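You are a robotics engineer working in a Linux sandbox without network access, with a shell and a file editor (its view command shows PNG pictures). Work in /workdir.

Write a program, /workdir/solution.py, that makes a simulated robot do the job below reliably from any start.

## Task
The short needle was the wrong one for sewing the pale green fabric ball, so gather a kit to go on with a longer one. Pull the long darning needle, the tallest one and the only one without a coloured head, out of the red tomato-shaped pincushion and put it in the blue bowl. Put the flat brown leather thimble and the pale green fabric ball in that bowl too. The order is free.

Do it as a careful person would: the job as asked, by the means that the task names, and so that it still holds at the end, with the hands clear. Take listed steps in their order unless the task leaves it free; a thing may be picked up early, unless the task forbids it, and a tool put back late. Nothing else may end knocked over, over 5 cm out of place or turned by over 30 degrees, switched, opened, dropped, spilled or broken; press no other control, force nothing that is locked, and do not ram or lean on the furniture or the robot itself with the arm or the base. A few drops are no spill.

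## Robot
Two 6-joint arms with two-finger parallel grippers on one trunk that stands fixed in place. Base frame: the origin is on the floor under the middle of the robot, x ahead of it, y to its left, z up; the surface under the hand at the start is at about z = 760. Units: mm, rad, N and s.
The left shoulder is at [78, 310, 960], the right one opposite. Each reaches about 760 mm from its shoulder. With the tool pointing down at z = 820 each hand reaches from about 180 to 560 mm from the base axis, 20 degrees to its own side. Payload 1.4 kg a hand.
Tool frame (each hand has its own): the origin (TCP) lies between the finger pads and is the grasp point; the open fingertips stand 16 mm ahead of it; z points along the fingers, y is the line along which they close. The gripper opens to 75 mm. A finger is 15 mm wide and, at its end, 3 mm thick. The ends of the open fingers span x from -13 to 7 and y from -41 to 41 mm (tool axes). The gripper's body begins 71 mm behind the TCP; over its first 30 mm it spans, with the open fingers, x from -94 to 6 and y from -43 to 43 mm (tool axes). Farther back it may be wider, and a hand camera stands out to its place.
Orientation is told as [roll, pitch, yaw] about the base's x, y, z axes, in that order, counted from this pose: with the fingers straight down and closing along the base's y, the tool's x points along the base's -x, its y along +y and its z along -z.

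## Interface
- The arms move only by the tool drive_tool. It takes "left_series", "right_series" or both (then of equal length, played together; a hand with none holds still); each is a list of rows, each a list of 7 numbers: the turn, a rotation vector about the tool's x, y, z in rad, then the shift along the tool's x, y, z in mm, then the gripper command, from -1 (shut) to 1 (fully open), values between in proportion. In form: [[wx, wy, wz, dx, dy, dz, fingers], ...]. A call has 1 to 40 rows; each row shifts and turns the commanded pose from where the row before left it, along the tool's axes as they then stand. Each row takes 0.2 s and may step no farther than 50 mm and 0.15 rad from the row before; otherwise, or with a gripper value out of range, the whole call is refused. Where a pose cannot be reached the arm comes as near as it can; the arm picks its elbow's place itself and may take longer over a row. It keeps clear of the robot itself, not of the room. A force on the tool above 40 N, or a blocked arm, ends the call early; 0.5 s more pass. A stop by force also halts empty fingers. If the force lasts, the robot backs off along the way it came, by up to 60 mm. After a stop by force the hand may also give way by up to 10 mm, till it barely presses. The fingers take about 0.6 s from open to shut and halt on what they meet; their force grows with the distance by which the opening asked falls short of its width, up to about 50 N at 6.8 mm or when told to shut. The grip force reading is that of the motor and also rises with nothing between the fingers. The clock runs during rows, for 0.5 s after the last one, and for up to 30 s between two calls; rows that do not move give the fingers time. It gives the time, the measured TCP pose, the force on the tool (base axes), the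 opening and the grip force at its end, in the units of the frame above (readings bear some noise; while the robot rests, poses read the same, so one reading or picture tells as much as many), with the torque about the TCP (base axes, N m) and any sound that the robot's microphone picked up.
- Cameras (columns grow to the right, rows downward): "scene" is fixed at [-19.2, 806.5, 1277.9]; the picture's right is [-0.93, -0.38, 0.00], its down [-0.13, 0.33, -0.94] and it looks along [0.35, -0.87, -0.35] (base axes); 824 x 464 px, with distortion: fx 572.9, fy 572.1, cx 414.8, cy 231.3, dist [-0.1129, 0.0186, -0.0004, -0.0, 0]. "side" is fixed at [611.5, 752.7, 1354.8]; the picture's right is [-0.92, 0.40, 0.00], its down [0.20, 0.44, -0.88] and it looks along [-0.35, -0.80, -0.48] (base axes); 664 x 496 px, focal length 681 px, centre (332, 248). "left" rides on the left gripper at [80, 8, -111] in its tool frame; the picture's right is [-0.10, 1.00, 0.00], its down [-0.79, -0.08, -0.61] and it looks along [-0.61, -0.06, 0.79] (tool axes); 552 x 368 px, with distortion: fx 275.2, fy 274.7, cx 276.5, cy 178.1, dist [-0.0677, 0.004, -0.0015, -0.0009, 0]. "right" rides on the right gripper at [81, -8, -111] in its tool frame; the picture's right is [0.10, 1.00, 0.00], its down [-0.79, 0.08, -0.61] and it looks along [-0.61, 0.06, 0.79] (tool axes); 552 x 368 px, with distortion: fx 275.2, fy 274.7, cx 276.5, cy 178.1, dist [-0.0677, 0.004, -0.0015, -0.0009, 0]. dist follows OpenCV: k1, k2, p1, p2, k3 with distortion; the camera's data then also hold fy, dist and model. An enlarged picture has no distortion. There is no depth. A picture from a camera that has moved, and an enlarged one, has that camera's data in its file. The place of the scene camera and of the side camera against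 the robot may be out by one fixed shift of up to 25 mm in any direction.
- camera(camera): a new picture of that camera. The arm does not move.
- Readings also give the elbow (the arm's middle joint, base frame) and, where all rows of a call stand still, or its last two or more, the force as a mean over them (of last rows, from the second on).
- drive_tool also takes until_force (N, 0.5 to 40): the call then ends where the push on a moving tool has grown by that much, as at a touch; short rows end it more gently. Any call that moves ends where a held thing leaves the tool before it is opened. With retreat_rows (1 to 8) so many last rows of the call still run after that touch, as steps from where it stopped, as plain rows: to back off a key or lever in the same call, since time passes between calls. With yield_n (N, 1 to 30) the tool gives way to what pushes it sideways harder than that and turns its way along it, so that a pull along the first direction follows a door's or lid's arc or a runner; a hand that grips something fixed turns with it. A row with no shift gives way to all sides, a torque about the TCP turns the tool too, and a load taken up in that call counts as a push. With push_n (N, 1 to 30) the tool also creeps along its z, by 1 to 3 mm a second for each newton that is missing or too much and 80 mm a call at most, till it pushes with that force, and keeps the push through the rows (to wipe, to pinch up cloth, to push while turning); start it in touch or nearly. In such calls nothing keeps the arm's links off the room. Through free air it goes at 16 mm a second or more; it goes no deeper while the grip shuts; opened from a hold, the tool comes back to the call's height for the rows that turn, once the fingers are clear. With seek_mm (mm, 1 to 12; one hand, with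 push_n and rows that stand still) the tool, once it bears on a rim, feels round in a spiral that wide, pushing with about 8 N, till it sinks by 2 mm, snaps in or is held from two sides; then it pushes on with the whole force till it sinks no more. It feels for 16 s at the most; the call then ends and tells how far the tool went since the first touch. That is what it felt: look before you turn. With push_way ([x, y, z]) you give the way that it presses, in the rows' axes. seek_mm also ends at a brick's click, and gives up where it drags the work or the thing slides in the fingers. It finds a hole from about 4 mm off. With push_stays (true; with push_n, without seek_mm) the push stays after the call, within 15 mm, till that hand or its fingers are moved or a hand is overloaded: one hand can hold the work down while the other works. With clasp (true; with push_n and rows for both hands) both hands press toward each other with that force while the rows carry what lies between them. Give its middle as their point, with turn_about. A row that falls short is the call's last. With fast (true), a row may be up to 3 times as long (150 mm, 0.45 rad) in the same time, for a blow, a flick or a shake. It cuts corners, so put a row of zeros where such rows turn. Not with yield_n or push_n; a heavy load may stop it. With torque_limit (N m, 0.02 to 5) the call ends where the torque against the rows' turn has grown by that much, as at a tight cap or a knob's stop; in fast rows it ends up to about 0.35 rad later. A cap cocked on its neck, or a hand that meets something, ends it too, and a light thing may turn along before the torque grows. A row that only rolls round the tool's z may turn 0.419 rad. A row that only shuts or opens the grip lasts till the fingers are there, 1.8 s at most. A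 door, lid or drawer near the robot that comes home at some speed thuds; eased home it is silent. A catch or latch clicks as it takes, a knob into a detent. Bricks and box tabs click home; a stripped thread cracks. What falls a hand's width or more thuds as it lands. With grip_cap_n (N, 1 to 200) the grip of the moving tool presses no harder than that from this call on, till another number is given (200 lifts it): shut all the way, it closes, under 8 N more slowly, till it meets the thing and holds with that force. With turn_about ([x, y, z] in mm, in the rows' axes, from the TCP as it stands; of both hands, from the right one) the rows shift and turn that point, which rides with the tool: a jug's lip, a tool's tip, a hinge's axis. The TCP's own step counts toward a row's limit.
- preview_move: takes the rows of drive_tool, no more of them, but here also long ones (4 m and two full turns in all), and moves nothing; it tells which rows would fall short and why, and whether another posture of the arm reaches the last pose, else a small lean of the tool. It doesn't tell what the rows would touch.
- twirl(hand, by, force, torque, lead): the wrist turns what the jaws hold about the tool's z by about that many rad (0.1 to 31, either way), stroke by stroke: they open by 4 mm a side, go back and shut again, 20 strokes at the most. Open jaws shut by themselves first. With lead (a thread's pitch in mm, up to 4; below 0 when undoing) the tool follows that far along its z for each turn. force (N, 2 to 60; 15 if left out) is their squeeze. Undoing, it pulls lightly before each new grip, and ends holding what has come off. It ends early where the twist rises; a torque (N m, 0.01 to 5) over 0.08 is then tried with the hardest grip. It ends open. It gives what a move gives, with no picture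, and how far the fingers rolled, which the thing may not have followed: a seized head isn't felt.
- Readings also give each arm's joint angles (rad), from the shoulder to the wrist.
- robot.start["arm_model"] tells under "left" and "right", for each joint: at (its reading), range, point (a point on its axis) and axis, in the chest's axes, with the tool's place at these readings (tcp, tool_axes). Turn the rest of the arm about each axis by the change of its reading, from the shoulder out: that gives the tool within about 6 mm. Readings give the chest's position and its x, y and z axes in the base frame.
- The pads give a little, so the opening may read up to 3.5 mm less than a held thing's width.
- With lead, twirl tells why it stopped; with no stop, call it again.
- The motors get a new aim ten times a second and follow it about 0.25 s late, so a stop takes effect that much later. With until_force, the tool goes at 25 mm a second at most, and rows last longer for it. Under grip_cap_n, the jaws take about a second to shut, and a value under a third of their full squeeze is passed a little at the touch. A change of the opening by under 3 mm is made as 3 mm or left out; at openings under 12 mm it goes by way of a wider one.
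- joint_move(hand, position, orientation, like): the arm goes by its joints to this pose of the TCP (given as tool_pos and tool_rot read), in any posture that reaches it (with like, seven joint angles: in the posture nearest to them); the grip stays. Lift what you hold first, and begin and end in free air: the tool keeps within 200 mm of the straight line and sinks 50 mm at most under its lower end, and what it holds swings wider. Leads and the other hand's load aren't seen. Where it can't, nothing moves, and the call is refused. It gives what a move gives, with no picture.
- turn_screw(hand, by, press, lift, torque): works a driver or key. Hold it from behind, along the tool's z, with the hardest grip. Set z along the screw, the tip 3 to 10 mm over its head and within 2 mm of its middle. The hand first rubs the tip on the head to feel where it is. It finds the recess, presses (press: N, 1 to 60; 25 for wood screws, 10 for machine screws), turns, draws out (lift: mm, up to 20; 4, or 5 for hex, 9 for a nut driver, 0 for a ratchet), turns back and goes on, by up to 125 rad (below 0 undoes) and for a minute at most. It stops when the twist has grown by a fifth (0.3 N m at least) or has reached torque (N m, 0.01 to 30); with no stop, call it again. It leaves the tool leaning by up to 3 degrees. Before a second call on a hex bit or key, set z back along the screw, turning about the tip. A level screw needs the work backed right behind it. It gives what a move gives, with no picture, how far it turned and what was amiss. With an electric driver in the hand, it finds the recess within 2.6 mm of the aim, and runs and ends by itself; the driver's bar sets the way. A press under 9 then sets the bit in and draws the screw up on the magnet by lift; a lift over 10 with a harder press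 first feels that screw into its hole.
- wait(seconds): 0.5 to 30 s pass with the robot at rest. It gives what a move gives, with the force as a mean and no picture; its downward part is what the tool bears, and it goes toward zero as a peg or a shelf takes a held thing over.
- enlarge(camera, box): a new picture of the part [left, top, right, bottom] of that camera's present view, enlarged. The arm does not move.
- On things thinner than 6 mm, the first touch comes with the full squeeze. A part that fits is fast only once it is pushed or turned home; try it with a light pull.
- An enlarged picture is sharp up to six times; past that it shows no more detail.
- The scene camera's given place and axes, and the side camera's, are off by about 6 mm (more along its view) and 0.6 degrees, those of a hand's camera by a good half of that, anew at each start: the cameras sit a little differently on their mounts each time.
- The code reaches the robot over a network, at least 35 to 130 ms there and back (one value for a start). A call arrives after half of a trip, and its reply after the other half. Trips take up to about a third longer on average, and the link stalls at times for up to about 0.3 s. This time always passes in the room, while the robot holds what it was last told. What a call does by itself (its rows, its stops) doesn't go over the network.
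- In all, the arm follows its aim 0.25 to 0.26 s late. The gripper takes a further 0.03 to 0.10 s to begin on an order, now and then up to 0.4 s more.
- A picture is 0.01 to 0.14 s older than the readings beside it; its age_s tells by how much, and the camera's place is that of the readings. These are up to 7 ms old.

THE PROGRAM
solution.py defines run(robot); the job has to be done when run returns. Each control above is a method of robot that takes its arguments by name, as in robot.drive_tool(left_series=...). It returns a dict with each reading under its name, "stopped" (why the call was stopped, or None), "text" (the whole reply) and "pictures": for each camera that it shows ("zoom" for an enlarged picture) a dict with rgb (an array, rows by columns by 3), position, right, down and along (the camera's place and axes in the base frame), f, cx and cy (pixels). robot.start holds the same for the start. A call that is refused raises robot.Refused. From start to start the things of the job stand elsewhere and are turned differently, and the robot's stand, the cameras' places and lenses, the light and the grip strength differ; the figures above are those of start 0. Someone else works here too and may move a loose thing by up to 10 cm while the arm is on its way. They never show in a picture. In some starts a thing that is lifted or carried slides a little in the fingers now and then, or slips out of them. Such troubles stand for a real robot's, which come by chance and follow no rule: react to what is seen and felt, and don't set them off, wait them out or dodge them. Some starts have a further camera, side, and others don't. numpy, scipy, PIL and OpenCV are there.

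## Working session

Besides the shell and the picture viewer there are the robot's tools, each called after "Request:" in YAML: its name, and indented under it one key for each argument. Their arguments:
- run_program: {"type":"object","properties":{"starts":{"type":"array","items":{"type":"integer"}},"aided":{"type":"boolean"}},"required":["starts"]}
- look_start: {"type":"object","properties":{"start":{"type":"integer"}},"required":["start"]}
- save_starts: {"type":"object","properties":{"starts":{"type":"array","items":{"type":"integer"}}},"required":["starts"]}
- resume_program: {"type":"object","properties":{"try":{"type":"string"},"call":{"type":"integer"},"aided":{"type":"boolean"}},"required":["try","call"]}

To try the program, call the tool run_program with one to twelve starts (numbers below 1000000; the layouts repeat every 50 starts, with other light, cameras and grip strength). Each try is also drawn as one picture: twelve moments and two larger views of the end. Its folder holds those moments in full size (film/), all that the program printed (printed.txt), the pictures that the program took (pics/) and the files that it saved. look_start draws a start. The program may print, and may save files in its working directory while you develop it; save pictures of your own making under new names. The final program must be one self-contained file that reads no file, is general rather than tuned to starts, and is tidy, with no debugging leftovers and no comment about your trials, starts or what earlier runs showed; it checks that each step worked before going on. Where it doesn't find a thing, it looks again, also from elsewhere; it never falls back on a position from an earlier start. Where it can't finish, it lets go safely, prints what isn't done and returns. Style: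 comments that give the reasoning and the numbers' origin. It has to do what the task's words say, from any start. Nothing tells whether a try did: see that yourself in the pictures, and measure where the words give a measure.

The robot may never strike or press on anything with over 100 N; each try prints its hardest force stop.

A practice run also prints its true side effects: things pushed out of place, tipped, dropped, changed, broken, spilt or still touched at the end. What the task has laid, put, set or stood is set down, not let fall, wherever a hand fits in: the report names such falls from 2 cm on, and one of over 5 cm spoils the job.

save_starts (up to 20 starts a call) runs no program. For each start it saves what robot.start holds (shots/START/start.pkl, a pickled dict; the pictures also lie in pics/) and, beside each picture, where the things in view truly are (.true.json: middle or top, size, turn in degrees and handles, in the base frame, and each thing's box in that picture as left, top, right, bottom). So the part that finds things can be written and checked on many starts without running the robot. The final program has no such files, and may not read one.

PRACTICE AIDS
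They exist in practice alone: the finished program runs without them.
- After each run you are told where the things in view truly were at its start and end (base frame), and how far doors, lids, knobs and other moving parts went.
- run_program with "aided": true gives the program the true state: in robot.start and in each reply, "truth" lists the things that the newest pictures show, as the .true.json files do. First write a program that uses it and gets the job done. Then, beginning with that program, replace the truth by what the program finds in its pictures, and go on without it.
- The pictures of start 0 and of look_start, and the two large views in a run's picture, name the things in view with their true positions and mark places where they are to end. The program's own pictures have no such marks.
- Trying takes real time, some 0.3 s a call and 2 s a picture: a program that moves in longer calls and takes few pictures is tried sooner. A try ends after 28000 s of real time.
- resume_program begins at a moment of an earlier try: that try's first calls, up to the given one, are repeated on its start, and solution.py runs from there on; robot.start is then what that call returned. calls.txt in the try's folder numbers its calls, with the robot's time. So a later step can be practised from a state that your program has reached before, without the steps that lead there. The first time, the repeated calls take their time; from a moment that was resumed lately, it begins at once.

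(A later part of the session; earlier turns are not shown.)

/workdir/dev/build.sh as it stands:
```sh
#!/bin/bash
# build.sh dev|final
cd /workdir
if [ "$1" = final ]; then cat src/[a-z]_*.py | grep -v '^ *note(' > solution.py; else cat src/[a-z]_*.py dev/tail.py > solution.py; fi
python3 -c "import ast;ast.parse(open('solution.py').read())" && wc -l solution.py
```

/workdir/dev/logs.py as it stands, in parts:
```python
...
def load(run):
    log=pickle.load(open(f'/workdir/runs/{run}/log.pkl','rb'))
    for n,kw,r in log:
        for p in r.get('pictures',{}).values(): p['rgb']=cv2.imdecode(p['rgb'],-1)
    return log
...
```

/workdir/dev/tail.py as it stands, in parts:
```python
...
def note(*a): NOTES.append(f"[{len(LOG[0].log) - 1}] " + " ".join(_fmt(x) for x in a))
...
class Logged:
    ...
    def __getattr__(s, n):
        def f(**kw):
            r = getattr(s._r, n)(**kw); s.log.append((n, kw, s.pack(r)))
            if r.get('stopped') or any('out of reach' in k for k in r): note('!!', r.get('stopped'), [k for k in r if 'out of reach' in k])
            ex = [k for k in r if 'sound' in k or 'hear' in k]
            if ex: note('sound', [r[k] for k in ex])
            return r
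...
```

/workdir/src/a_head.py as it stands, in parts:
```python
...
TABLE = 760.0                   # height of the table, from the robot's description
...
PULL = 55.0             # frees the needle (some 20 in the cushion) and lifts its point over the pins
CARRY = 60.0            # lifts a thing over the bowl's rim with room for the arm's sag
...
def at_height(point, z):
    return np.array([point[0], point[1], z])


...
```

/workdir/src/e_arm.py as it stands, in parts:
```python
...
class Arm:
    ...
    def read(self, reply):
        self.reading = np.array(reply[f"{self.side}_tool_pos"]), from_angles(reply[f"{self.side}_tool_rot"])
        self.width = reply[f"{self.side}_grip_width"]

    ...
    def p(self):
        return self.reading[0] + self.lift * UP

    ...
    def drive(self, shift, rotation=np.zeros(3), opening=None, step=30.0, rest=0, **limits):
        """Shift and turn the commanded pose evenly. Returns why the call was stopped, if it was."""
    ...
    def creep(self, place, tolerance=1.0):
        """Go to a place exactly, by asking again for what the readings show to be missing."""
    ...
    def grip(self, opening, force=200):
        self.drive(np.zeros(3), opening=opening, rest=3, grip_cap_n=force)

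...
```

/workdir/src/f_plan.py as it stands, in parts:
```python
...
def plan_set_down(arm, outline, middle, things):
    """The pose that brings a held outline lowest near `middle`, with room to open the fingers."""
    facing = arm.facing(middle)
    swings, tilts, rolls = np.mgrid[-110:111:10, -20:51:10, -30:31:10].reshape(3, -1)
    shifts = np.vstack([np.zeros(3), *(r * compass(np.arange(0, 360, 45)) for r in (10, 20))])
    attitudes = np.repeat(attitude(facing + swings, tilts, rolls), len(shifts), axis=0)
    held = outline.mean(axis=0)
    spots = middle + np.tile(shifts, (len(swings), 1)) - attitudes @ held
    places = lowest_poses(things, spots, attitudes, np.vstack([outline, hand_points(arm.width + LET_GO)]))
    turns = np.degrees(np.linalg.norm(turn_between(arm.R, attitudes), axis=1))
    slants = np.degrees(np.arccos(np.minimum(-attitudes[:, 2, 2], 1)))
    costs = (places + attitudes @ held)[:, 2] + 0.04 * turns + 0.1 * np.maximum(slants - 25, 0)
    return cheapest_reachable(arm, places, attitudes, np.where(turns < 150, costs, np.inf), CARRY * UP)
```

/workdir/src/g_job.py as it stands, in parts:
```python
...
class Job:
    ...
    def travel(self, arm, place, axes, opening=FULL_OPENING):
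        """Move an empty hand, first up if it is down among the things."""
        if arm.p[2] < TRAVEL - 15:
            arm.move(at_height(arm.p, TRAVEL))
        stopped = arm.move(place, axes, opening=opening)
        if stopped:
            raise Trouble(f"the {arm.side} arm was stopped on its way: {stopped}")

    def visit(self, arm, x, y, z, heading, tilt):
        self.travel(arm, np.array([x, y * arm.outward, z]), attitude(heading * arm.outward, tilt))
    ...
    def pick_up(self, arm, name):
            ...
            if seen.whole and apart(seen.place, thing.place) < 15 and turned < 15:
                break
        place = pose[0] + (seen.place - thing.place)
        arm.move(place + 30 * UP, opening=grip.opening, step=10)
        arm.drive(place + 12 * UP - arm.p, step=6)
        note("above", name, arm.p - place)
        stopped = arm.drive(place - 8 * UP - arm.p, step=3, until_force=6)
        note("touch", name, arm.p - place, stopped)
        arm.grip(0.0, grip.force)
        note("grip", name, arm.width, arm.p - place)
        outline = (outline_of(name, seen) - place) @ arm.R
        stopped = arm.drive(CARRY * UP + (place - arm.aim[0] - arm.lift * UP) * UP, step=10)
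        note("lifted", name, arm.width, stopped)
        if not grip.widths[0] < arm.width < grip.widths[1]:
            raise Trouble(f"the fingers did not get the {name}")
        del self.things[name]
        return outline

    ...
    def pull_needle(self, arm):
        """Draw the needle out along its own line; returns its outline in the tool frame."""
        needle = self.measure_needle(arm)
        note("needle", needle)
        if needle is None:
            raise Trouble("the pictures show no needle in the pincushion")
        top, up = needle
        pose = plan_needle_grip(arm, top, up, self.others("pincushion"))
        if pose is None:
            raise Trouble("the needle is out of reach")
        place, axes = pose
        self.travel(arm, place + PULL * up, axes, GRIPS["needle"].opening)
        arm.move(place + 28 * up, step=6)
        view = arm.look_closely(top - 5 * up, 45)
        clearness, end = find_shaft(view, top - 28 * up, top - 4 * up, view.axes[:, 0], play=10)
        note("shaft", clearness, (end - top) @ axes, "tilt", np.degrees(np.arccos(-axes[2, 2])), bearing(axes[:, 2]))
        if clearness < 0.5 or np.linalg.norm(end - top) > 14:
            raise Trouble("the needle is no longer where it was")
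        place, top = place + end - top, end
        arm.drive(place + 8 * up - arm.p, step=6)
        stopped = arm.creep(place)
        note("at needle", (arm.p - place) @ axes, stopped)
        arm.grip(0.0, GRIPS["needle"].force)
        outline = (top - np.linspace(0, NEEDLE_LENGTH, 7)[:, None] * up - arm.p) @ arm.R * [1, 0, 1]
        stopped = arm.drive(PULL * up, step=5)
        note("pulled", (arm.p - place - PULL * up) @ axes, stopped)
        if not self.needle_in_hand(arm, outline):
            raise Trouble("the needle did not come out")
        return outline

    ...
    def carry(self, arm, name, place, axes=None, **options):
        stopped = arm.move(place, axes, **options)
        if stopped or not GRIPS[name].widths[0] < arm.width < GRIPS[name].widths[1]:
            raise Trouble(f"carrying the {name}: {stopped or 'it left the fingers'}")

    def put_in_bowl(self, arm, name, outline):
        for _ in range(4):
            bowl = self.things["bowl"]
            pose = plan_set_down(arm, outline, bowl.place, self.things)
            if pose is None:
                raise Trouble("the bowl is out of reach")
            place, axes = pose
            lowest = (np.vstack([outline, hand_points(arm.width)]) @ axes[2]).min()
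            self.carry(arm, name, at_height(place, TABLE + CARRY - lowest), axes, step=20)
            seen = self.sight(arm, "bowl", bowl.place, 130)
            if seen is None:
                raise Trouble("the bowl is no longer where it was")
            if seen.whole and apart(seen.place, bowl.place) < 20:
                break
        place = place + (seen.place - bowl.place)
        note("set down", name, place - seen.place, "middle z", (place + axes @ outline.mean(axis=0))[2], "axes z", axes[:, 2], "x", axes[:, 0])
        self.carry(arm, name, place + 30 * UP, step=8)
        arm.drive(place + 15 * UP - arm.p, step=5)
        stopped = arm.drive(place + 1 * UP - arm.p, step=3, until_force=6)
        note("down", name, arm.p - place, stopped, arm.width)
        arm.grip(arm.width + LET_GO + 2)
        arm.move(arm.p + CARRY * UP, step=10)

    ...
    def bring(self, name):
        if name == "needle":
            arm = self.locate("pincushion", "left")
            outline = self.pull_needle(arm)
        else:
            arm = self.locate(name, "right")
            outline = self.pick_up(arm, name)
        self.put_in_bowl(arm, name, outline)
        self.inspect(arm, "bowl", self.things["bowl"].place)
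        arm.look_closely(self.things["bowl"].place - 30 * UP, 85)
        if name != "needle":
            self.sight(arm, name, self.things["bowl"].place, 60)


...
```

View /workdir/dev/m.png

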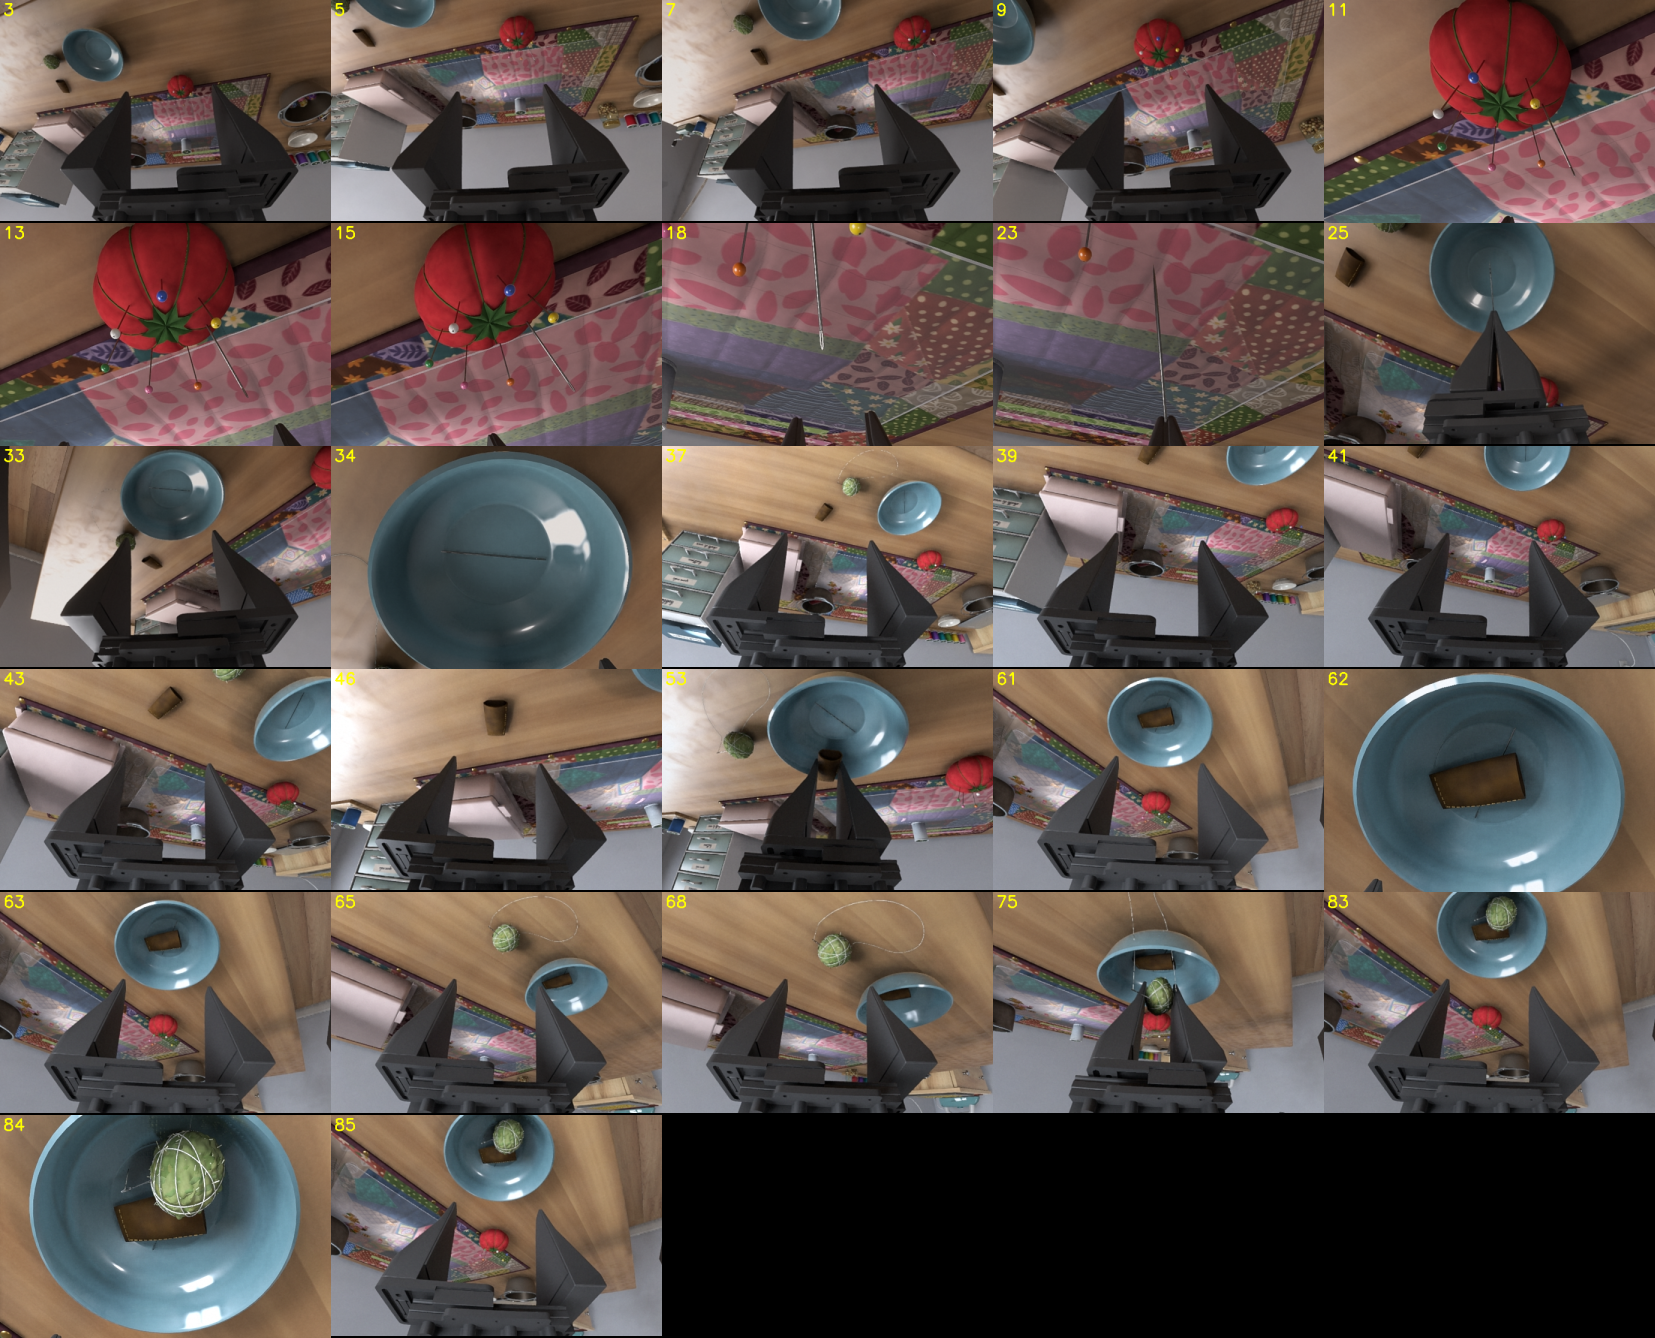

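View /workdir/runs/007_start0/film.png

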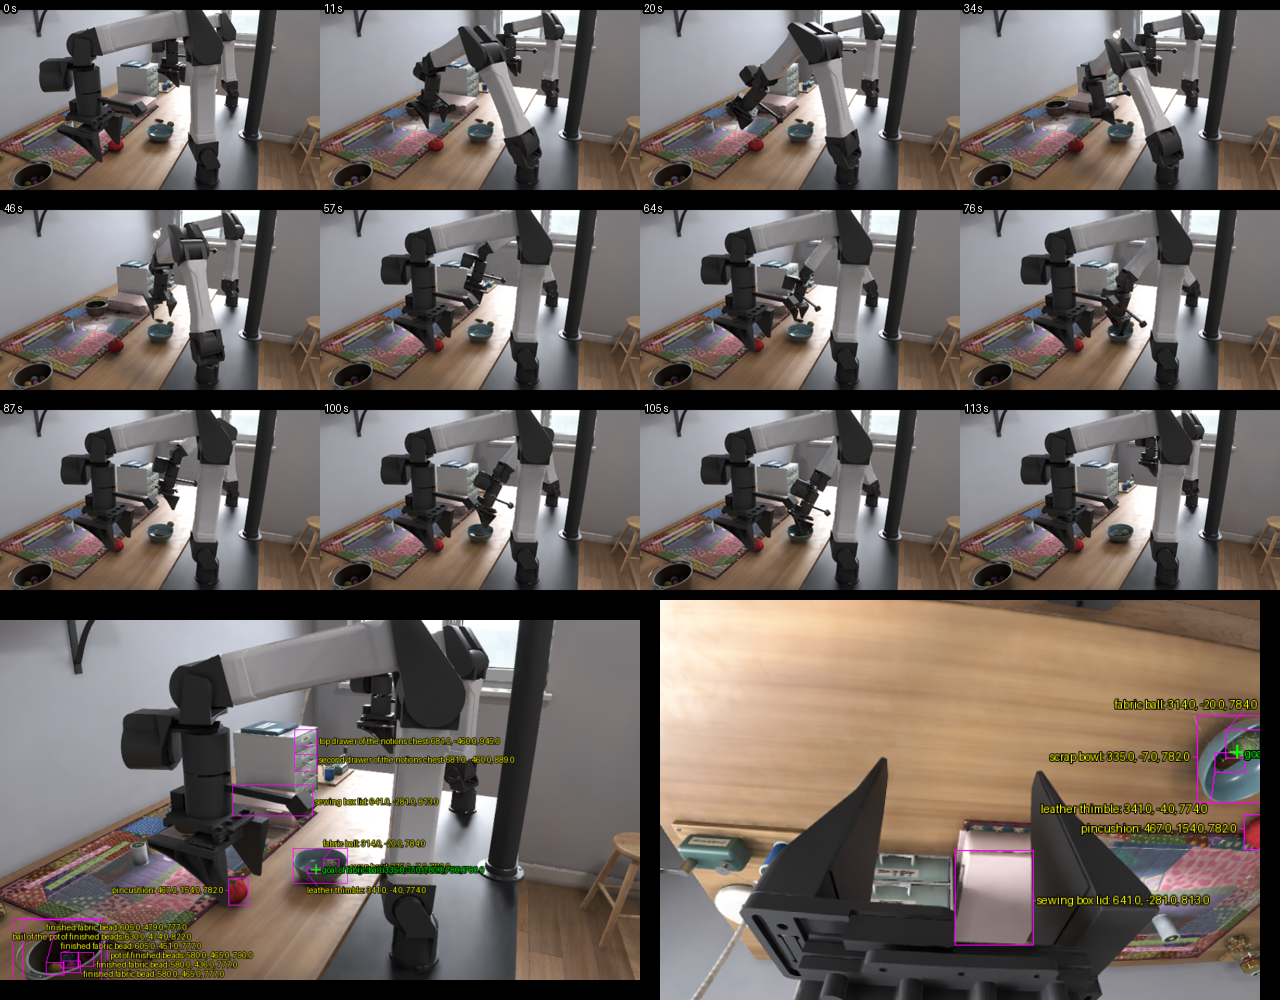

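```bash
cd /workdir; cat > dev/calls.py <<'E'
import sys,pickle,numpy as np
log=pickle.load(open(f'/workdir/runs/{sys.argv[1]}/log.pkl','rb'))
for i in range(int(sys.argv[2]),min(len(log),int(sys.argv[3])+1)):
    n,k,r=log[i]
    if n=='drive_tool':
        s='left' if 'left_series' in k else 'right'; rows=np.array(k[s+'_series'])
        print(i,s[0],r['t'],len(rows),'sum',rows[:,3:6].sum(0).round(1),'pos',r[s+'_tool_pos'],'F',r[s+'_force'],'w',r[s+'_grip_width'],r[s+'_grasp_force'],(r['stopped'] or '')[:70])
    else: print(i,n)
E
python3 dev/calls.py 007_start0 18 31; python3 dev/calls.py 007_start0 47 58; python3 dev/calls.py 007_start0 69 80; python3 -c "
import pickle
log=pickle.load(open('runs/007_start0/log.pkl','rb')); print(log[78][2]['text'][:1500])"; ls runs/007_start0/film
```

```text
18 enlarge
19 l 24.2 5 sum [23.1 -2.8 13.4] pos [486.0, 174.6, 843.9] F [0.7, 0.5, 2.0] w 18.1 0.1 
20 l 25.2 2 sum [7.7 0.6 3.5] pos [483.2, 172.9, 835.4] F [-0.1, 0.3, 2.1] w 18.1 0.1 
21 l 26.7 4 sum [0. 0. 0.] pos [483.1, 172.8, 835.5] F [-0.1, 1.2, 2.5] w 0.0 44.5 
22 l 29.7 12 sum [-48.    2.4 -26.7] pos [491.5, 188.8, 874.2] F [-0.1, -0.1, -2.2] w 0.0 45.1 
23 enlarge
24 l 34.0 12 sum [203.7 -93.  -23.2] pos [358.2, 8.9, 846.9] F [-7.1, 5.8, -0.8] w 0.0 44.7 
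25 camera
26 l 35.3 3 sum [ 2.8 -0.2 23.4] pos [355.5, 5.6, 827.8] F [0.3, 0.9, 1.7] w 0.0 45.0 
27 l 36.9 5 sum [ 1.7  0.6 22.1] pos [350.6, 4.2, 805.6] F [0.1, 1.8, 1.8] w 0.0 45.0 
28 l 38.8 5 sum [-1.9 -0.5 13.2] pos [350.2, 3.6, 795.1] F [0.0, 0.4, 0.5] w 0.0 44.9 stopped in row 5 (left hand): the force on the tool changed by as much
29 l 40.2 4 sum [0. 0. 0.] pos [350.2, 3.7, 795.0] F [-1.3, 0.9, 0.9] w 14.0 0.0 
30 l 42.0 6 sum [  8.3   1.9 -59.3] pos [348.5, 5.6, 846.4] F [1.2, -0.1, -3.4] w 14.0 0.0 
31 l 42.8 1 sum [  3.2   3.1 -19.2] pos [346.2, 7.7, 866.9] F [1.1, 0.3, -1.2] w 14.0 0.1 
47 r 62.2 4 sum [13.6  0.9 27. ] pos [405.6, -157.3, 811.4] F [-0.5, -0.6, 2.5] w 46.1 0.0 
48 r 63.8 5 sum [ 8.6 -1.  22.4] pos [405.6, -156.8, 787.3] F [0.0, -0.6, 2.1] w 46.1 0.0 
49 r 65.6 7 sum [ 7.1 -1.3 18.6] pos [405.5, -156.9, 779.3] F [1.4, -0.4, 0.7] w 46.1 0.1 stopped in row 6 (right hand): the force on the tool changed by as muc
50 r 68.2 4 sum [0. 0. 0.] pos [403.6, -157.0, 779.2] F [-0.7, -0.3, 0.0] w 18.8 17.5 
51 r 69.9 6 sum [-19.3   2.3 -52.6] pos [399.4, -159.1, 829.8] F [0.0, -0.5, -3.6] w 18.8 18.2 
52 r 72.8 9 sum [115.3 112.  -37.5] pos [332.7, -6.8, 836.0] F [-2.7, -4.7, 0.5] w 18.8 18.0 
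53 camera
54 r 74.3 4 sum [18.6  4.7 19.1] pos [326.8, 4.4, 814.1] F [0.3, -0.8, 1.6] w 18.8 18.0 
55 r 75.7 4 sum [ 4.2 -2.3 17.2] pos [326.7, 3.1, 797.4] F [0.5, 0.3, 2.0] w 18.8 18.2 
56 r 77.6 6 sum [ 3.7 -0.9 14.6] pos [327.0, 3.5, 788.6] F [0.0, 0.1, -0.3] w 18.8 19.1 stopped in row 6 (right hand): the force on the tool changed by as muc
57 r 79.2 4 sum [0. 0. 0.] pos [327.4, 3.3, 788.6] F [-0.7, 0.5, 0.7] w 32.8 0.1 
58 r 81.2 7 sum [-20.4   2.2 -56.4] pos [325.1, -0.4, 840.8] F [0.4, 0.6, -1.2] w 32.8 0.0 
69 r 90.4 4 sum [11.1  1.6 27.9] pos [330.2, -124.7, 807.7] F [0.2, -0.2, 2.8] w 53.8 0.1 
70 r 91.7 4 sum [ 9.6  1.4 18.1] pos [326.0, -125.7, 788.0] F [0.0, -0.3, 1.8] w 53.8 0.1 
71 r 93.4 7 sum [ 5.9 -0.2 19.8] pos [327.4, -124.8, 780.6] F [2.2, 0.6, 0.6] w 53.8 0.0 stopped in row 5 (right hand): the force on the tool changed by as muc
72 r 95.8 4 sum [0. 0. 0.] pos [326.3, -124.5, 780.4] F [4.4, 2.2, 0.7] w 24.5 18.3 
73 r 97.6 6 sum [-20.3   1.  -50.9] pos [323.3, -126.6, 829.8] F [1.2, 0.7, -3.3] w 23.9 16.6 
74 r 99.9 6 sum [-56.7  91.2  30.4] pos [313.1, -17.0, 833.6] F [-2.1, -2.8, 1.5] w 23.9 16.7 
75 camera
76 r 101.2 3 sum [ 3.9  2.  22.9] pos [316.2, -8.8, 813.7] F [-2.0, -3.2, 1.7] w 23.9 15.8 
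77 r 102.6 4 sum [ 2.9 -1.6 16. ] pos [321.8, -3.4, 801.7] F [-2.1, -2.0, 3.0] w 23.9 15.8 
78 r 103.7 6 sum [10.5 -0.9 13.6] pos [322.8, -1.9, 801.6] F [-0.3, -0.7, 0.1] w 23.9 16.6 stopped in row 2 (right hand): the force on the tool changed by as muc
79 r 105.2 4 sum [0. 0. 0.] pos [323.2, -2.2, 801.6] F [-2.4, -0.6, 1.0] w 37.9 0.1 
80 r 107.2 7 sum [-31.5   0.6 -51. ] pos [321.9, -4.6, 855.2] F [-0.9, -2.4, -2.4] w 37.9 0.1 
t: 103.7
left_tool_pos: [272.0, 397.4, 989.9]
left_tool_rot: [0.04, -0.003, -0.019]
left_force: [-0.1, 0.7, 0.3]
left_ft_torque: [0.01, 0.01, 0.01]
left_grip_width: 75.0
left_grasp_force: 0.0
left_joint angles: [-0.339, -0.01, 0.0, 1.798, 1.337, 1.607, -0.356]
left_elbow: [76.2, 306.0, 1224.0]
right_tool_pos: [322.8, -1.9, 801.6]
right_tool_rot: [0.021, -0.553, 0.853]
right_force: [-0.3, -0.7, 0.1]
right_ft_torque: [0.01, 0.05, 0.0]
right_grip_width: 23.9
right_grasp_force: 16.6
right_joint angles: [0.838, 0.41, 0.0, 2.157, 0.021, 1.541, -0.014]
right_elbow: [144.0, -207.2, 1202.0]
right joints allow a turn about the tool's z of: [2.094, -2.094]
chest position: [0.0, -0.0, 960.0]
chest axes: [[1.0, 0.0, 0.0], [0.0, 1.0, 0.0], [0.0, 0.0, 1.0]]
stopped in row 2 (right hand): the force on the tool changed by as much as was asked; the commanded pose now lies on the row's line, as far along as the tool got
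00_0s.png
01_11s.png
02_20s.png
03_34s.png
04_46s.png
05_57s.png
06_64s.png
07_76s.png
08_87s.png
09_100s.png
10_105s.png
11_113s.png
```

```bash
cd /workdir; python3 - <<'E'
s=open('src/g_job.py').read()
s=s.replace('''        stopped = arm.drive(PULL * up, step=5)
''','''        stopped = arm.drive(PULL * up, step=5) or arm.creep(place + (PULL + 10) * up, tolerance=4)
''')
s=s.replace('''        arm.grip(0.0, grip.force)
        note("grip", name''','''        if stopped:
            arm.lift += place[2] - arm.p[2]
        arm.grip(0.0, grip.force)
        note("grip", name''')
s=s.replace('''            self.carry(arm, name, at_height(place, TABLE + CARRY - lowest), axes, step=20)
''','''            if name == "needle":
                self.carry(arm, name, at_height(place, arm.p[2]), axes, step=20)
            self.carry(arm, name, at_height(place, TABLE + CARRY - lowest), axes, step=20)
''')
open('src/g_job.py','w').write(s)
s=open('src/f_plan.py').read()
s=s.replace("for r in (10, 20))])","for r in (8, 16))])")
open('src/f_plan.py','w').write(s)
E
dev/build.sh dev
```

```text
1070 solution.py
```

Request:
run_program:
  starts: [1,2,3,4,5,6,8,12]
  aided: true

```text
start 1: the program ran to its end; ended at 129 s after 89 calls; force stops 0; side effects: none; picture: runs/008_start1/film.png
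truly, at the start (base frame, mm): scrap bowl middle [432.0, 76.0, 782.0], turned -63.0 degrees; leather thimble middle [422.0, -135.0, 766.0], turned 132.0 degrees; fabric ball middle [430.0, -80.0, 775.0], turned -90.0 degrees
truly, at the end (base frame, mm): long darning needle middle [427.0, 80.0, 767.0], turned -157.0 degrees; scrap bowl middle [432.0, 76.0, 782.0], turned -63.0 degrees; leather thimble middle [430.0, 77.0, 774.0], turned 145.0 degrees; fabric ball middle [410.0, 64.0, 784.0], turned -25.0 degrees; glass-headed pin middle [544.0, 210.0, 802.0], turned -17.0 degrees; glass-headed pin middle [559.0, 222.0, 804.0], turned -69.0 degrees; glass-headed pin middle [550.0, 192.0, 804.0], turned 34.0 degrees; glass-headed pin middle [565.0, 180.0, 802.0], turned 86.0 degrees; pincushion middle [567.0, 203.0, 782.0], turned 94.0 degrees; glass-headed pin middle [590.0, 207.0, 802.0], turned -172.0 degrees; glass-headed pin middle [581.0, 189.0, 804.0], turned 137.0 degrees; threaded needle middle [415.0, 55.0, 782.0], turned 147.0 degrees
truly, parts that move: sewing box lid turns from 0 (shut) to 93 (open) degrees: -0 at the start, -0 to -0 on the way, -0 at the end

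start 2: the program ran to its end; ended at 96 s after 68 calls; force stops 0; side effects: none; picture: runs/008_start2/film.png
truly, at the start (base frame, mm): scrap bowl middle [403.0, 94.0, 782.0], turned 48.0 degrees; leather thimble middle [490.0, -228.0, 766.0], turned -144.0 degrees; fabric ball middle [430.0, -80.0, 775.0], turned -90.0 degrees
truly, at the end (base frame, mm): long darning needle middle [583.0, 219.0, 811.0], turned -124.0 degrees; scrap bowl middle [403.0, 94.0, 782.0], turned 48.0 degrees; leather thimble middle [403.0, 94.0, 773.0], turned -140.0 degrees; fabric ball middle [387.0, 112.0, 782.0], turned -78.0 degrees; threaded needle middle [388.0, 104.0, 788.0], turned 94.0 degrees; glass-headed pin middle [548.0, 208.0, 802.0], turned -21.0 degrees; glass-headed pin middle [564.0, 219.0, 804.0], turned -73.0 degrees; glass-headed pin middle [552.0, 190.0, 804.0], turned 30.0 degrees; glass-headed pin middle [566.0, 177.0, 802.0], turned 81.0 degrees; pincushion middle [570.0, 200.0, 782.0], turned 90.0 degrees; glass-headed pin middle [593.0, 202.0, 802.0], turned -176.0 degrees; glass-headed pin middle [584.0, 185.0, 804.0], turned 133.0 degrees
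truly, parts that move: bail of the pot of finished beads turns from 0 (shut) to 165 (open) degrees: -0 at the start, -0 to -0 on the way, -0 at the end; bail of the small aluminium pot turns from 0 (shut) to 165 (open) degrees: -0 at the start, -0 to -0 on the way, -0 at the end; sewing box lid turns from 0 (shut) to 93 (open) degrees: -0 at the start, -0 to -0 on the way, -0 at the end; second drawer of the notions chest slides from 0 (shut) to 140 (open) mm: 0 at the start, 0 to 0 on the way, 0 at the end; top drawer of the notions chest slides from 0 (shut) to 140 (open) mm: 0 at the start, 0 to 0 on the way, 0 at the end; third drawer of the notions chest slides from 0 (shut) to 140 (open) mm: 0 at the start, 0 to 0 on the way, 0 at the end; bottom drawer of the notions chest slides from 0 (shut) to 140 (open) mm: 0 at the start, 0 to 0 on the way, 0 at the end; lid of the recipe box turns from 0 (shut) to 110 (open) degrees: -0 at the start, -0 to -0 on the way, -0 at the end
Not done: needle: the needle is out of reach.

start 3: the program ran to its end; ended at 123 s after 88 calls; force stops 0; side effects: none; picture: runs/008_start3/film.png
truly, at the start (base frame, mm): scrap bowl middle [409.0, 14.0, 782.0], turned -96.0 degrees; leather thimble middle [454.0, -257.0, 766.0], turned 66.0 degrees; fabric ball middle [430.0, -130.0, 775.0], turned -90.0 degrees
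truly, at the end (base frame, mm): long darning needle middle [411.0, 12.0, 767.0], turned -140.0 degrees; scrap bowl middle [409.0, 14.0, 782.0], turned -96.0 degrees; leather thimble middle [415.0, 22.0, 774.0], turned 76.0 degrees; fabric ball middle [394.0, 34.0, 784.0], turned -88.0 degrees; glass-headed pin middle [547.0, 164.0, 802.0], turned -19.0 degrees; glass-headed pin middle [552.0, 145.0, 804.0], turned 32.0 degrees; threaded needle middle [388.0, 33.0, 791.0], turned 75.0 degrees; pincushion middle [570.0, 156.0, 782.0], turned 92.0 degrees; glass-headed pin middle [567.0, 133.0, 802.0], turned 84.0 degrees; glass-headed pin middle [593.0, 159.0, 802.0], turned -173.0 degrees; glass-headed pin middle [584.0, 142.0, 804.0], turned 135.0 degrees
truly, parts that move: sewing box lid turns from 0 (shut) to 93 (open) degrees: -0 at the start, -0 to -0 on the way, -0 at the end; second drawer of the notions chest slides from 0 (shut) to 140 (open) mm: 0 at the start, 0 to 0 on the way, 0 at the end; top drawer of the notions chest slides from 0 (shut) to 140 (open) mm: 0 at the start, 0 to 0 on the way, 0 at the end; third drawer of the notions chest slides from 0 (shut) to 140 (open) mm: 0 at the start, 0 to 0 on the way, 0 at the end; bottom drawer of the notions chest slides from 0 (shut) to 140 (open) mm: 0 at the start, 0 to 0 on the way, 0 at the end

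start 4: the program ran to its end; ended at 108 s after 80 calls; force stops 0; side effects: none; picture: runs/008_start4/film.png
truly, at the start (base frame, mm): scrap bowl middle [488.0, -6.0, 782.0], turned 92.0 degrees; leather thimble middle [551.0, -184.0, 766.0], turned -97.0 degrees; fabric ball middle [430.0, -130.0, 775.0], turned -90.0 degrees; finished fabric bead middle [655.0, 479.0, 777.0], turned -90.0 degrees
truly, at the end (base frame, mm): long darning needle middle [487.0, -9.0, 767.0], turned -107.0 degrees; scrap bowl middle [488.0, -6.0, 782.0], turned 92.0 degrees; leather thimble middle [551.0, -184.0, 766.0], turned -97.0 degrees; fabric ball middle [484.0, -9.0, 783.0], turned -113.0 degrees; pincushion middle [569.0, 151.0, 782.0], turned 93.0 degrees; finished fabric bead middle [655.0, 479.0, 777.0], turned -90.0 degrees
truly, parts that move: bail of the pot of finished beads turns from 0 (shut) to 165 (open) degrees: -0 at the start, -0 to -0 on the way, -0 at the end; sewing box lid turns from 0 (shut) to 93 (open) degrees: -0 at the start, -0 to -0 on the way, -0 at the end; bail of the small aluminium pot turns from 0 (shut) to 165 (open) degrees: -0 at the start, -0 to -0 on the way, -0 at the end; lid of the recipe box turns from 0 (shut) to 110 (open) degrees: -0 at the start, -0 to -0 on the way, -0 at the end; bottom drawer of the notions chest slides from 0 (shut) to 140 (open) mm: 0 at the start, 0 to 0 on the way, 0 at the end
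Not done: thimble: the fingers did not get the thimble.

start 5: the program ran to its end; ended at 162 s after 124 calls; force stops 0; side effects: none; picture: runs/008_start5/film.png
truly, at the start (base frame, mm): scrap bowl middle [439.0, 84.0, 782.0], turned -121.0 degrees; leather thimble middle [568.0, -128.0, 766.0], turned -1.0 degrees; fabric ball middle [430.0, -130.0, 775.0], turned -90.0 degrees
truly, at the end (base frame, mm): long darning needle middle [446.0, 80.0, 767.0], turned -150.0 degrees; scrap bowl middle [439.0, 85.0, 782.0], turned -123.0 degrees; leather thimble middle [568.0, -128.0, 766.0], turned -1.0 degrees; fabric ball middle [442.0, 86.0, 782.0], turned -101.0 degrees; glass-headed pin middle [544.0, 160.0, 802.0], turned -16.0 degrees; glass-headed pin middle [559.0, 172.0, 804.0], turned -67.0 degrees; threaded needle middle [440.0, 80.0, 788.0], turned 71.0 degrees; glass-headed pin middle [550.0, 142.0, 804.0], turned 36.0 degrees; pincushion middle [567.0, 153.0, 782.0], turned 95.0 degrees; glass-headed pin middle [566.0, 130.0, 802.0], turned 87.0 degrees; glass-headed pin middle [590.0, 157.0, 802.0], turned -170.0 degrees
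truly, parts that move: sewing box lid turns from 0 (shut) to 93 (open) degrees: -0 at the start, -0 to -0 on the way, -0 at the end; bail of the small aluminium pot turns from 0 (shut) to 165 (open) degrees: -0 at the start, -0 to -0 on the way, -0 at the end; top drawer of the notions chest slides from 0 (shut) to 140 (open) mm: 0 at the start, 0 to 0 on the way, 0 at the end; second drawer of the notions chest slides from 0 (shut) to 140 (open) mm: 0 at the start, 0 to 0 on the way, 0 at the end; third drawer of the notions chest slides from 0 (shut) to 140 (open) mm: 0 at the start, 0 to 0 on the way, 0 at the end; lid of the recipe box turns from 0 (shut) to 110 (open) degrees: -0 at the start, -0 to -0 on the way, -0 at the end; bail of the pot of finished beads turns from 0 (shut) to 165 (open) degrees: -0 at the start, -0 to -0 on the way, -0 at the end
Not done: thimble: the thimble is nowhere to be seen.

start 6: the program ran to its end; ended at 123 s after 88 calls; force stops 0; side effects: none; picture: runs/008_start6/film.png
truly, at the start (base frame, mm): scrap bowl middle [321.0, 62.0, 782.0], turned 65.0 degrees; leather thimble middle [494.0, -127.0, 766.0], turned -56.0 degrees; fabric ball middle [380.0, -80.0, 775.0], turned -90.0 degrees; sewing box lid middle [692.0, -231.0, 813.0], turned to -0.0 degrees (shut 0.0, open 93.0); pincushion middle [520.0, 200.0, 782.0], turned 90.0 degrees; finished fabric bead middle [605.0, 529.0, 777.0], turned -90.0 degrees
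truly, at the end (base frame, mm): long darning needle middle [320.0, 61.0, 767.0], turned -163.0 degrees; scrap bowl middle [321.0, 62.0, 782.0], turned 66.0 degrees; leather thimble middle [326.0, 64.0, 774.0], turned -50.0 degrees; fabric ball middle [309.0, 42.0, 782.0], turned -75.0 degrees; glass-headed pin middle [497.0, 212.0, 802.0], turned -18.0 degrees; glass-headed pin middle [502.0, 193.0, 804.0], turned 33.0 degrees; glass-headed pin middle [517.0, 181.0, 802.0], turned 85.0 degrees; pincushion middle [519.0, 204.0, 782.0], turned 93.0 degrees; glass-headed pin middle [542.0, 207.0, 802.0], turned -172.0 degrees; glass-headed pin middle [534.0, 190.0, 804.0], turned 136.0 degrees; finished fabric bead middle [605.0, 529.0, 777.0], turned -90.0 degrees; threaded needle middle [310.0, 34.0, 788.0], turned 98.0 degrees; pot of finished beads middle [630.0, 515.0, 790.0], turned 10.0 degrees; finished fabric bead middle [630.0, 543.0, 777.0], turned -90.0 degrees; thread spool middle [618.0, -590.0, 797.0], turned -90.0 degrees
truly, parts that move: sewing box lid turns from 0 (shut) to 93 (open) degrees: -0 at the start, -0 to -0 on the way, -0 at the end

start 8: the program ran to its end; ended at 152 s after 123 calls; force stops 0; side effects: none; picture: runs/008_start8/film.png
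truly, at the start (base frame, mm): scrap bowl middle [338.0, 52.0, 782.0], turned -6.0 degrees; leather thimble middle [462.0, -179.0, 766.0], turned -20.0 degrees; fabric ball middle [330.0, -80.0, 775.0], turned -90.0 degrees; sewing box lid middle [642.0, -231.0, 813.0], turned to -0.0 degrees (shut 0.0, open 93.0); pot of finished beads middle [580.0, 515.0, 790.0], turned 10.0 degrees; finished fabric bead middle [580.0, 486.0, 777.0], turned -90.0 degrees; finished fabric bead middle [580.0, 515.0, 777.0], turned -90.0 degrees; finished fabric bead middle [580.0, 543.0, 777.0], turned -90.0 degrees; pincushion middle [470.0, 200.0, 782.0], turned 90.0 degrees; sewing box middle [642.0, -231.0, 785.0], turned -91.0 degrees; finished fabric bead middle [605.0, 501.0, 777.0], turned -90.0 degrees; bail of the pot of finished beads middle [630.0, 524.0, 822.0], turned to -0.0 degrees (shut 0.0, open 165.0); finished fabric bead middle [605.0, 529.0, 777.0], turned -90.0 degrees
truly, at the end (base frame, mm): long darning needle middle [338.0, 49.0, 767.0], turned -153.0 degrees; scrap bowl middle [339.0, 55.0, 782.0], turned -14.0 degrees; leather thimble middle [462.0, -179.0, 766.0], turned -20.0 degrees; fabric ball middle [339.0, 56.0, 783.0], turned -88.0 degrees; glass-headed pin middle [492.0, 209.0, 802.0], turned -169.0 degrees; glass-headed pin middle [468.0, 182.0, 802.0], turned 88.0 degrees; pincushion middle [469.0, 205.0, 782.0], turned 97.0 degrees; glass-headed pin middle [484.0, 192.0, 804.0], turned 140.0 degrees; pot of finished beads middle [580.0, 515.0, 790.0], turned 10.0 degrees; threaded needle middle [341.0, 49.0, 791.0], turned 87.0 degrees; thread spool middle [568.0, -590.0, 797.0], turned -90.0 degrees; bail of the pot of finished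 beads middle [630.0, 524.0, 822.0], turned to -0.0 degrees (shut 0.0, open 165.0); top drawer of the notions chest middle [681.0, -410.0, 945.0], slid to 0.0 (shut 0.0, open 140.0); second drawer of the notions chest middle [681.0, -410.0, 889.0], slid to 0.0 (shut 0.0, open 140.0); lid of the recipe box middle [696.0, -396.0, 1001.0], turned to -0.0 degrees (shut 0.0, open 110.0); flat box for recipe sheets middle [698.0, -396.0, 994.0], turned -90.0 degrees
truly, parts that move: sewing box lid turns from 0 (shut) to 93 (open) degrees: -0 at the start, -0 to -0 on the way, -0 at the end; bail of the pot of finished beads turns from 0 (shut) to 165 (open) degrees: -0 at the start, -0 to -0 on the way, -0 at the end; top drawer of the notions chest slides from 0 (shut) to 140 (open) mm: 0 at the start, 0 to 0 on the way, 0 at the end; second drawer of the notions chest slides from 0 (shut) to 140 (open) mm: 0 at the start, 0 to 0 on the way, 0 at the end; lid of the recipe box turns from 0 (shut) to 110 (open) degrees: -0 at the start, -0 to -0 on the way, -0 at the end; third drawer of the notions chest slides from 0 (shut) to 140 (open) mm: 0 at the start, 0 to 0 on the way, 0 at the end; bail of the small aluminium pot turns from 0 (shut) to 165 (open) degrees: -0 at the start, -0 to -0 on the way, -0 at the end; bottom drawer of the notions chest slides from 0 (shut) to 140 (open) mm: 0 at the start, 0 to 0 on the way, 0 at the end
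Not done: thimble: the thimble is nowhere to be seen.

start 12: the program ran to its end; ended at 116 s after 82 calls; force stops 0; side effects: darning needle was dropped, not set down; long darning needle was let fall 9 cm into its place; picture: runs/008_start12/film.png
truly, at the start (base frame, mm): scrap bowl middle [529.0, 4.0, 782.0], turned -171.0 degrees; leather thimble middle [509.0, -293.0, 766.0], turned -79.0 degrees; fabric ball middle [430.0, -130.0, 775.0], turned -90.0 degrees
truly, at the end (base frame, mm): long darning needle middle [531.0, -4.0, 767.0], turned -161.0 degrees; scrap bowl middle [529.0, 4.0, 782.0], turned -172.0 degrees; leather thimble middle [536.0, 2.0, 774.0], turned -63.0 degrees; fabric ball middle [508.0, 2.0, 782.0], turned -81.0 degrees; glass-headed pin middle [546.0, 157.0, 802.0], turned -18.0 degrees; glass-headed pin middle [562.0, 169.0, 804.0], turned -70.0 degrees; glass-headed pin middle [552.0, 139.0, 804.0], turned 33.0 degrees; pincushion middle [569.0, 150.0, 782.0], turned 93.0 degrees; glass-headed pin middle [566.0, 127.0, 802.0], turned 85.0 degrees; glass-headed pin middle [592.0, 153.0, 802.0], turned -172.0 degrees; glass-headed pin middle [583.0, 136.0, 804.0], turned 136.0 degrees
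truly, parts that move: sewing box lid turns from 0 (shut) to 93 (open) degrees: -0 at the start, -0 to -0 on the way, -0 at the end; second drawer of the notions chest slides from 0 (shut) to 140 (open) mm: 0 at the start, 0 to 0 on the way, 0 at the end; top drawer of the notions chest slides from 0 (shut) to 140 (open) mm: 0 at the start, 0 to 0 on the way, 0 at the end; third drawer of the notions chest slides from 0 (shut) to 140 (open) mm: 0 at the start, 0 to 0 on the way, 0 at the end; lid of the recipe box turns from 0 (shut) to 110 (open) degrees: -0 at the start, -0 to -0 on the way, -0 at the end; bottom drawer of the notions chest slides from 0 (shut) to 140 (open) mm: 0 at the start, 0 to 0 on the way, 0 at the end
Not done: needle: the bowl is no longer where it was.
```

```bash
cd /workdir; sed -i "s/note('!!', r.get('stopped'), /note('!!', (r.get('stopped') or '')[:75], /" dev/tail.py; cat > dev/notes.sh <<'E'
#!/bin/bash
# notes.sh pattern runs...
p="$1"; shift
for r in "$@"; do echo "== $r"; grep -E "$p" /workdir/runs/$r/notes.txt | sed -E 's/stopped in row ([0-9]+) \((left|right) hand\): the force on the tool changed.*as the tool got/TOUCH\1/; s/stopped in row ([0-9]+) \((left|right) hand\): the force on the tool changed[a-z ]*/TOUCH\1/' | grep -v '!! TOUCH' | cut -c1-190; done
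E
chmod +x dev/notes.sh; dev/notes.sh 'skew|offset|shaft|at needle|pulled|in hand|touch|grip|down [a-z]* \[.*\] (s|N)|!!' $(cd runs; ls -d 008*) | grep -v 'set down'
```

```text
== 008_start1
[7] camera offset [-5.7 -0.6  5.2]
[7] skew left True [ 1.9 -0.8 -1.7] 1.42
[15] skew left True [ 2.1 -0.5 -1.1] 0.90
[18] shaft 0.98 [ 1.  -1.   0.5] tilt 43.78 10.60
[23] at needle [1.1 0.3 0.6] None
[26] pulled [-8.9 -0.9 -4. ] None
[27] in hand 0.95 [-2.2  0.4 -1.2]
[33] down needle [-0.5  0.8  8.2] TOUCH4 0.00
[46] camera offset [ 0.3 -0.2 -0.7]
[46] skew right True [-4.1 -0.4  3.8] 4.27
[54] touch thimble [ 0.  -0.5  4.4] TOUCH7
[55] grip thimble 19.10 [ 2.  -0.1  0.5]
[61] down thimble [ 0.3 -0.2 13.5] TOUCH1 18.90
[75] touch ball [-1.3 -0.7  1.6] TOUCH7
[76] grip ball 25.10 [-2.4 -0.9  0.2]
[82] down ball [ 1.1  2.4 23.9] TOUCH1 24.60
== 008_start12
[7] camera offset [-0.6  0.3  2.8]
[7] skew left True [ 5.   0.2 -0.3] -7.71
[15] skew left True [2.4 3.6 1.2] -5.23
[18] shaft 0.95 [-0.  -0.2 -0. ] tilt 43.55 27.23
[23] at needle [1.  0.6 0.6] None
[26] pulled [-9.8 -0.8 -5.5] None
[27] in hand 0.97 [-1.3  0.1 -0.8]
[38] camera offset [-2.4  1.9  3.8]
[38] skew right True [-2.   0.7  3.7] 1.17
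[46] touch thimble [0.2 0.6 3.4] TOUCH7
[47] grip thimble 18.80 [0.3 0.8 0. ]
[53] down thimble [ 0.3 -0.1 11.1] TOUCH3 18.80
[56] !! None (right hand out of reach, approached as far as the arm can)
[68] touch ball [0.7 0.8 1.9] TOUCH7
[69] grip ball 25.20 [0.9 0.3 0. ]
[75] down ball [ 0.6  1.6 19.1] TOUCH3 23.60
== 008_start2
[7] camera offset [-1.6 -1.8 -0.1]
[7] skew left True [ 0.5 -3.7  0.1] 2.51
[15] skew left False [ 0.5 -3.7  0.1] 2.51
[22] camera offset [ 6.2 -2.8 -0.6]
[22] skew right True [-0.2 -0.3 -6.3] -1.23
[30] touch thimble [-1.3  0.1  1.7] TOUCH7
[31] grip thimble 18.50 [-3.4 -0.9 -0.1]
[37] down thimble [-0.3 -0.3 13.5] TOUCH2 18.50
[53] touch ball [-2.2  2.2  8.6] TOUCH2
[54] grip ball 25.00 [-2.6  1.8  1.9]
[60] down ball [ 0.8 -0.7  7.1] None 24.00
== 008_start3
[7] camera offset [1.1 0.2 2.7]
[7] skew left True [-0.6 -3.7  0.8] 3.96
[15] skew left True [ 0.3 -3.4 -0.1] 2.18
[18] shaft 0.91 [ 4.2 -2.7  2.2] tilt 42.20 4.97
[20] at needle [-0.3 -0.3  0.1] None
[23] pulled [-9.2 -0.9 -4.9] None
[24] in hand 0.97 [-3.9  1.7 -2.2]
[30] down needle [ 3.  -0.4 13.2] TOUCH6 0.00
[43] camera offset [ 3.5 -3.6  3. ]
[43] skew right True [-3.5 -0.3  2. ] -9.17
[51] touch thimble [ 1.  -1.3 -4. ] None
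[52] grip thimble 20.10 [ 5.3 -0.1 -4.6]
[58] down thimble [-0.1 -0.6  4.1] None 19.40
[73] touch ball [-0.1  0.3  0.3] TOUCH7
[74] grip ball 24.70 [-1.3 -1.  -0.3]
[80] down ball [ 0.9  0.7 13.2] TOUCH5 23.90
== 008_start4
[7] camera offset [-5.2  1.   0.7]
[7] skew left True [ 0.5 -1.8  0.6] 1.57
[15] skew left True [ 0.8 -1.3  0.9] 1.56
[18] shaft 0.95 [ 0.9 -0.8  0.5] tilt 42.95 17.12
[23] at needle [0.9 0.1 1.1] None
[26] pulled [-8.6 -0.1 -3.9] None
[27] in hand 0.76 [-0.9  0.6 -0.5]
[33] down needle [ 0.4  1.3 12.1] TOUCH2 0.00
[37] !! None (left hand out of reach, approached as far as the arm can)
[46] camera offset [-1.   0.9 -1.1]
[46] skew right True [ 0.3 -0.2 -0.6] 1.14
[54] touch thimble [1.1 0.1 9.5] TOUCH2
[55] grip thimble 0.00 [-0.9 -0.5  3.3]
[65] touch ball [ 0.3  0.5 -5.9] None
[66] grip ball 25.50 [ 0.8  0.1 -7.6]
[72] down ball [ 0.2 -2.1 15.3] TOUCH1 24.40
== 008_start5
[7] camera offset [2.9 2.2 2.4]
[7] skew left True [ 2.7  0.4 -1.2] -6.50
[15] skew left True [ 1.2  2.9 -1.1] -1.23
[18] shaft 0.93 [-1.5  2.1 -0.7] tilt 42.59 15.84
[20] at needle [0.2 0.5 0.4] None
[23] pulled [-10.   -1.6  -5.5] None
[24] in hand 0.88 [-4.4  0.2 -2.5]
[30] down needle [ 0.1 -0.7  0.4] None 0.00
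[43] camera offset [-0.4 -3.8  0.1]
[43] skew right True [ 3.4 -1.  -2.8] 2.15
[105] touch ball [-0.   0.6  1. ] TOUCH7
[106] grip ball 24.80 [0.2 0.6 0. ]
[112] down ball [ 1.   0.4 13.4] TOUCH3 24.00
== 008_start6
[7] camera offset [-1.8  2.  -2.3]
[7] skew left True [ 0.3 -2.6 -0.8] 2.45
[15] skew left True [ 0.9 -2.3 -0.8] 0.30
[18] shaft 0.97 [ 2.8 -1.5  1.5] tilt 44.95 -2.06
[20] at needle [-0.6  0.1 -0.1] None
[23] pulled [-9.2 -0.6 -5. ] None
[24] in hand 0.99 [-3.5  1.1 -2. ]
[30] down needle [ 2.8 -1.5  9.9] None 0.00
[43] camera offset [ 3.7 -4.4 -6.6]
[43] skew right True [-1.1 -0.4  2.7] 4.28
[51] touch thimble [-0.6 -0.5  5.6] TOUCH7
[52] grip thimble 18.70 [0.6 0.3 0.5]
[58] down thimble [ 0.7 -0.3  2.9] None 18.70
[73] touch ball [0.4 0.6 0.6] TOUCH7
[74] grip ball 24.80 [ 0.7  0.2 -0.1]
[80] down ball [-1.3 -2.   7.7] TOUCH5 24.10
== 008_start8
[7] camera offset [1.6 1.  1.3]
[7] skew left True [ 0.9 -1.1  1.5] 1.62
[15] skew left True [ 0.4 -0.4  1.6] 3.41
[18] shaft 0.99 [ 0.  -0.6 -0. ] tilt 44.65 8.14
[23] at needle [1.7 0.9 0.4] None
[26] pulled [-9.1 -0.2 -4.5] None
[27] in hand 0.96 [1.3 0.2 0.8]
[33] down needle [-0.  -1.3  3.3] None 0.00
[46] camera offset [-4.3 -3.   7.2]
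[46] skew right True [-0.8  1.9 -1. ] -0.41
[108] touch ball [-0.2 -0.1  4.3] TOUCH6
[109] grip ball 23.80 [-2.2 -0.8 -0.2]
[115] down ball [ 1.4  1.7 17.3] TOUCH3 23.50
```

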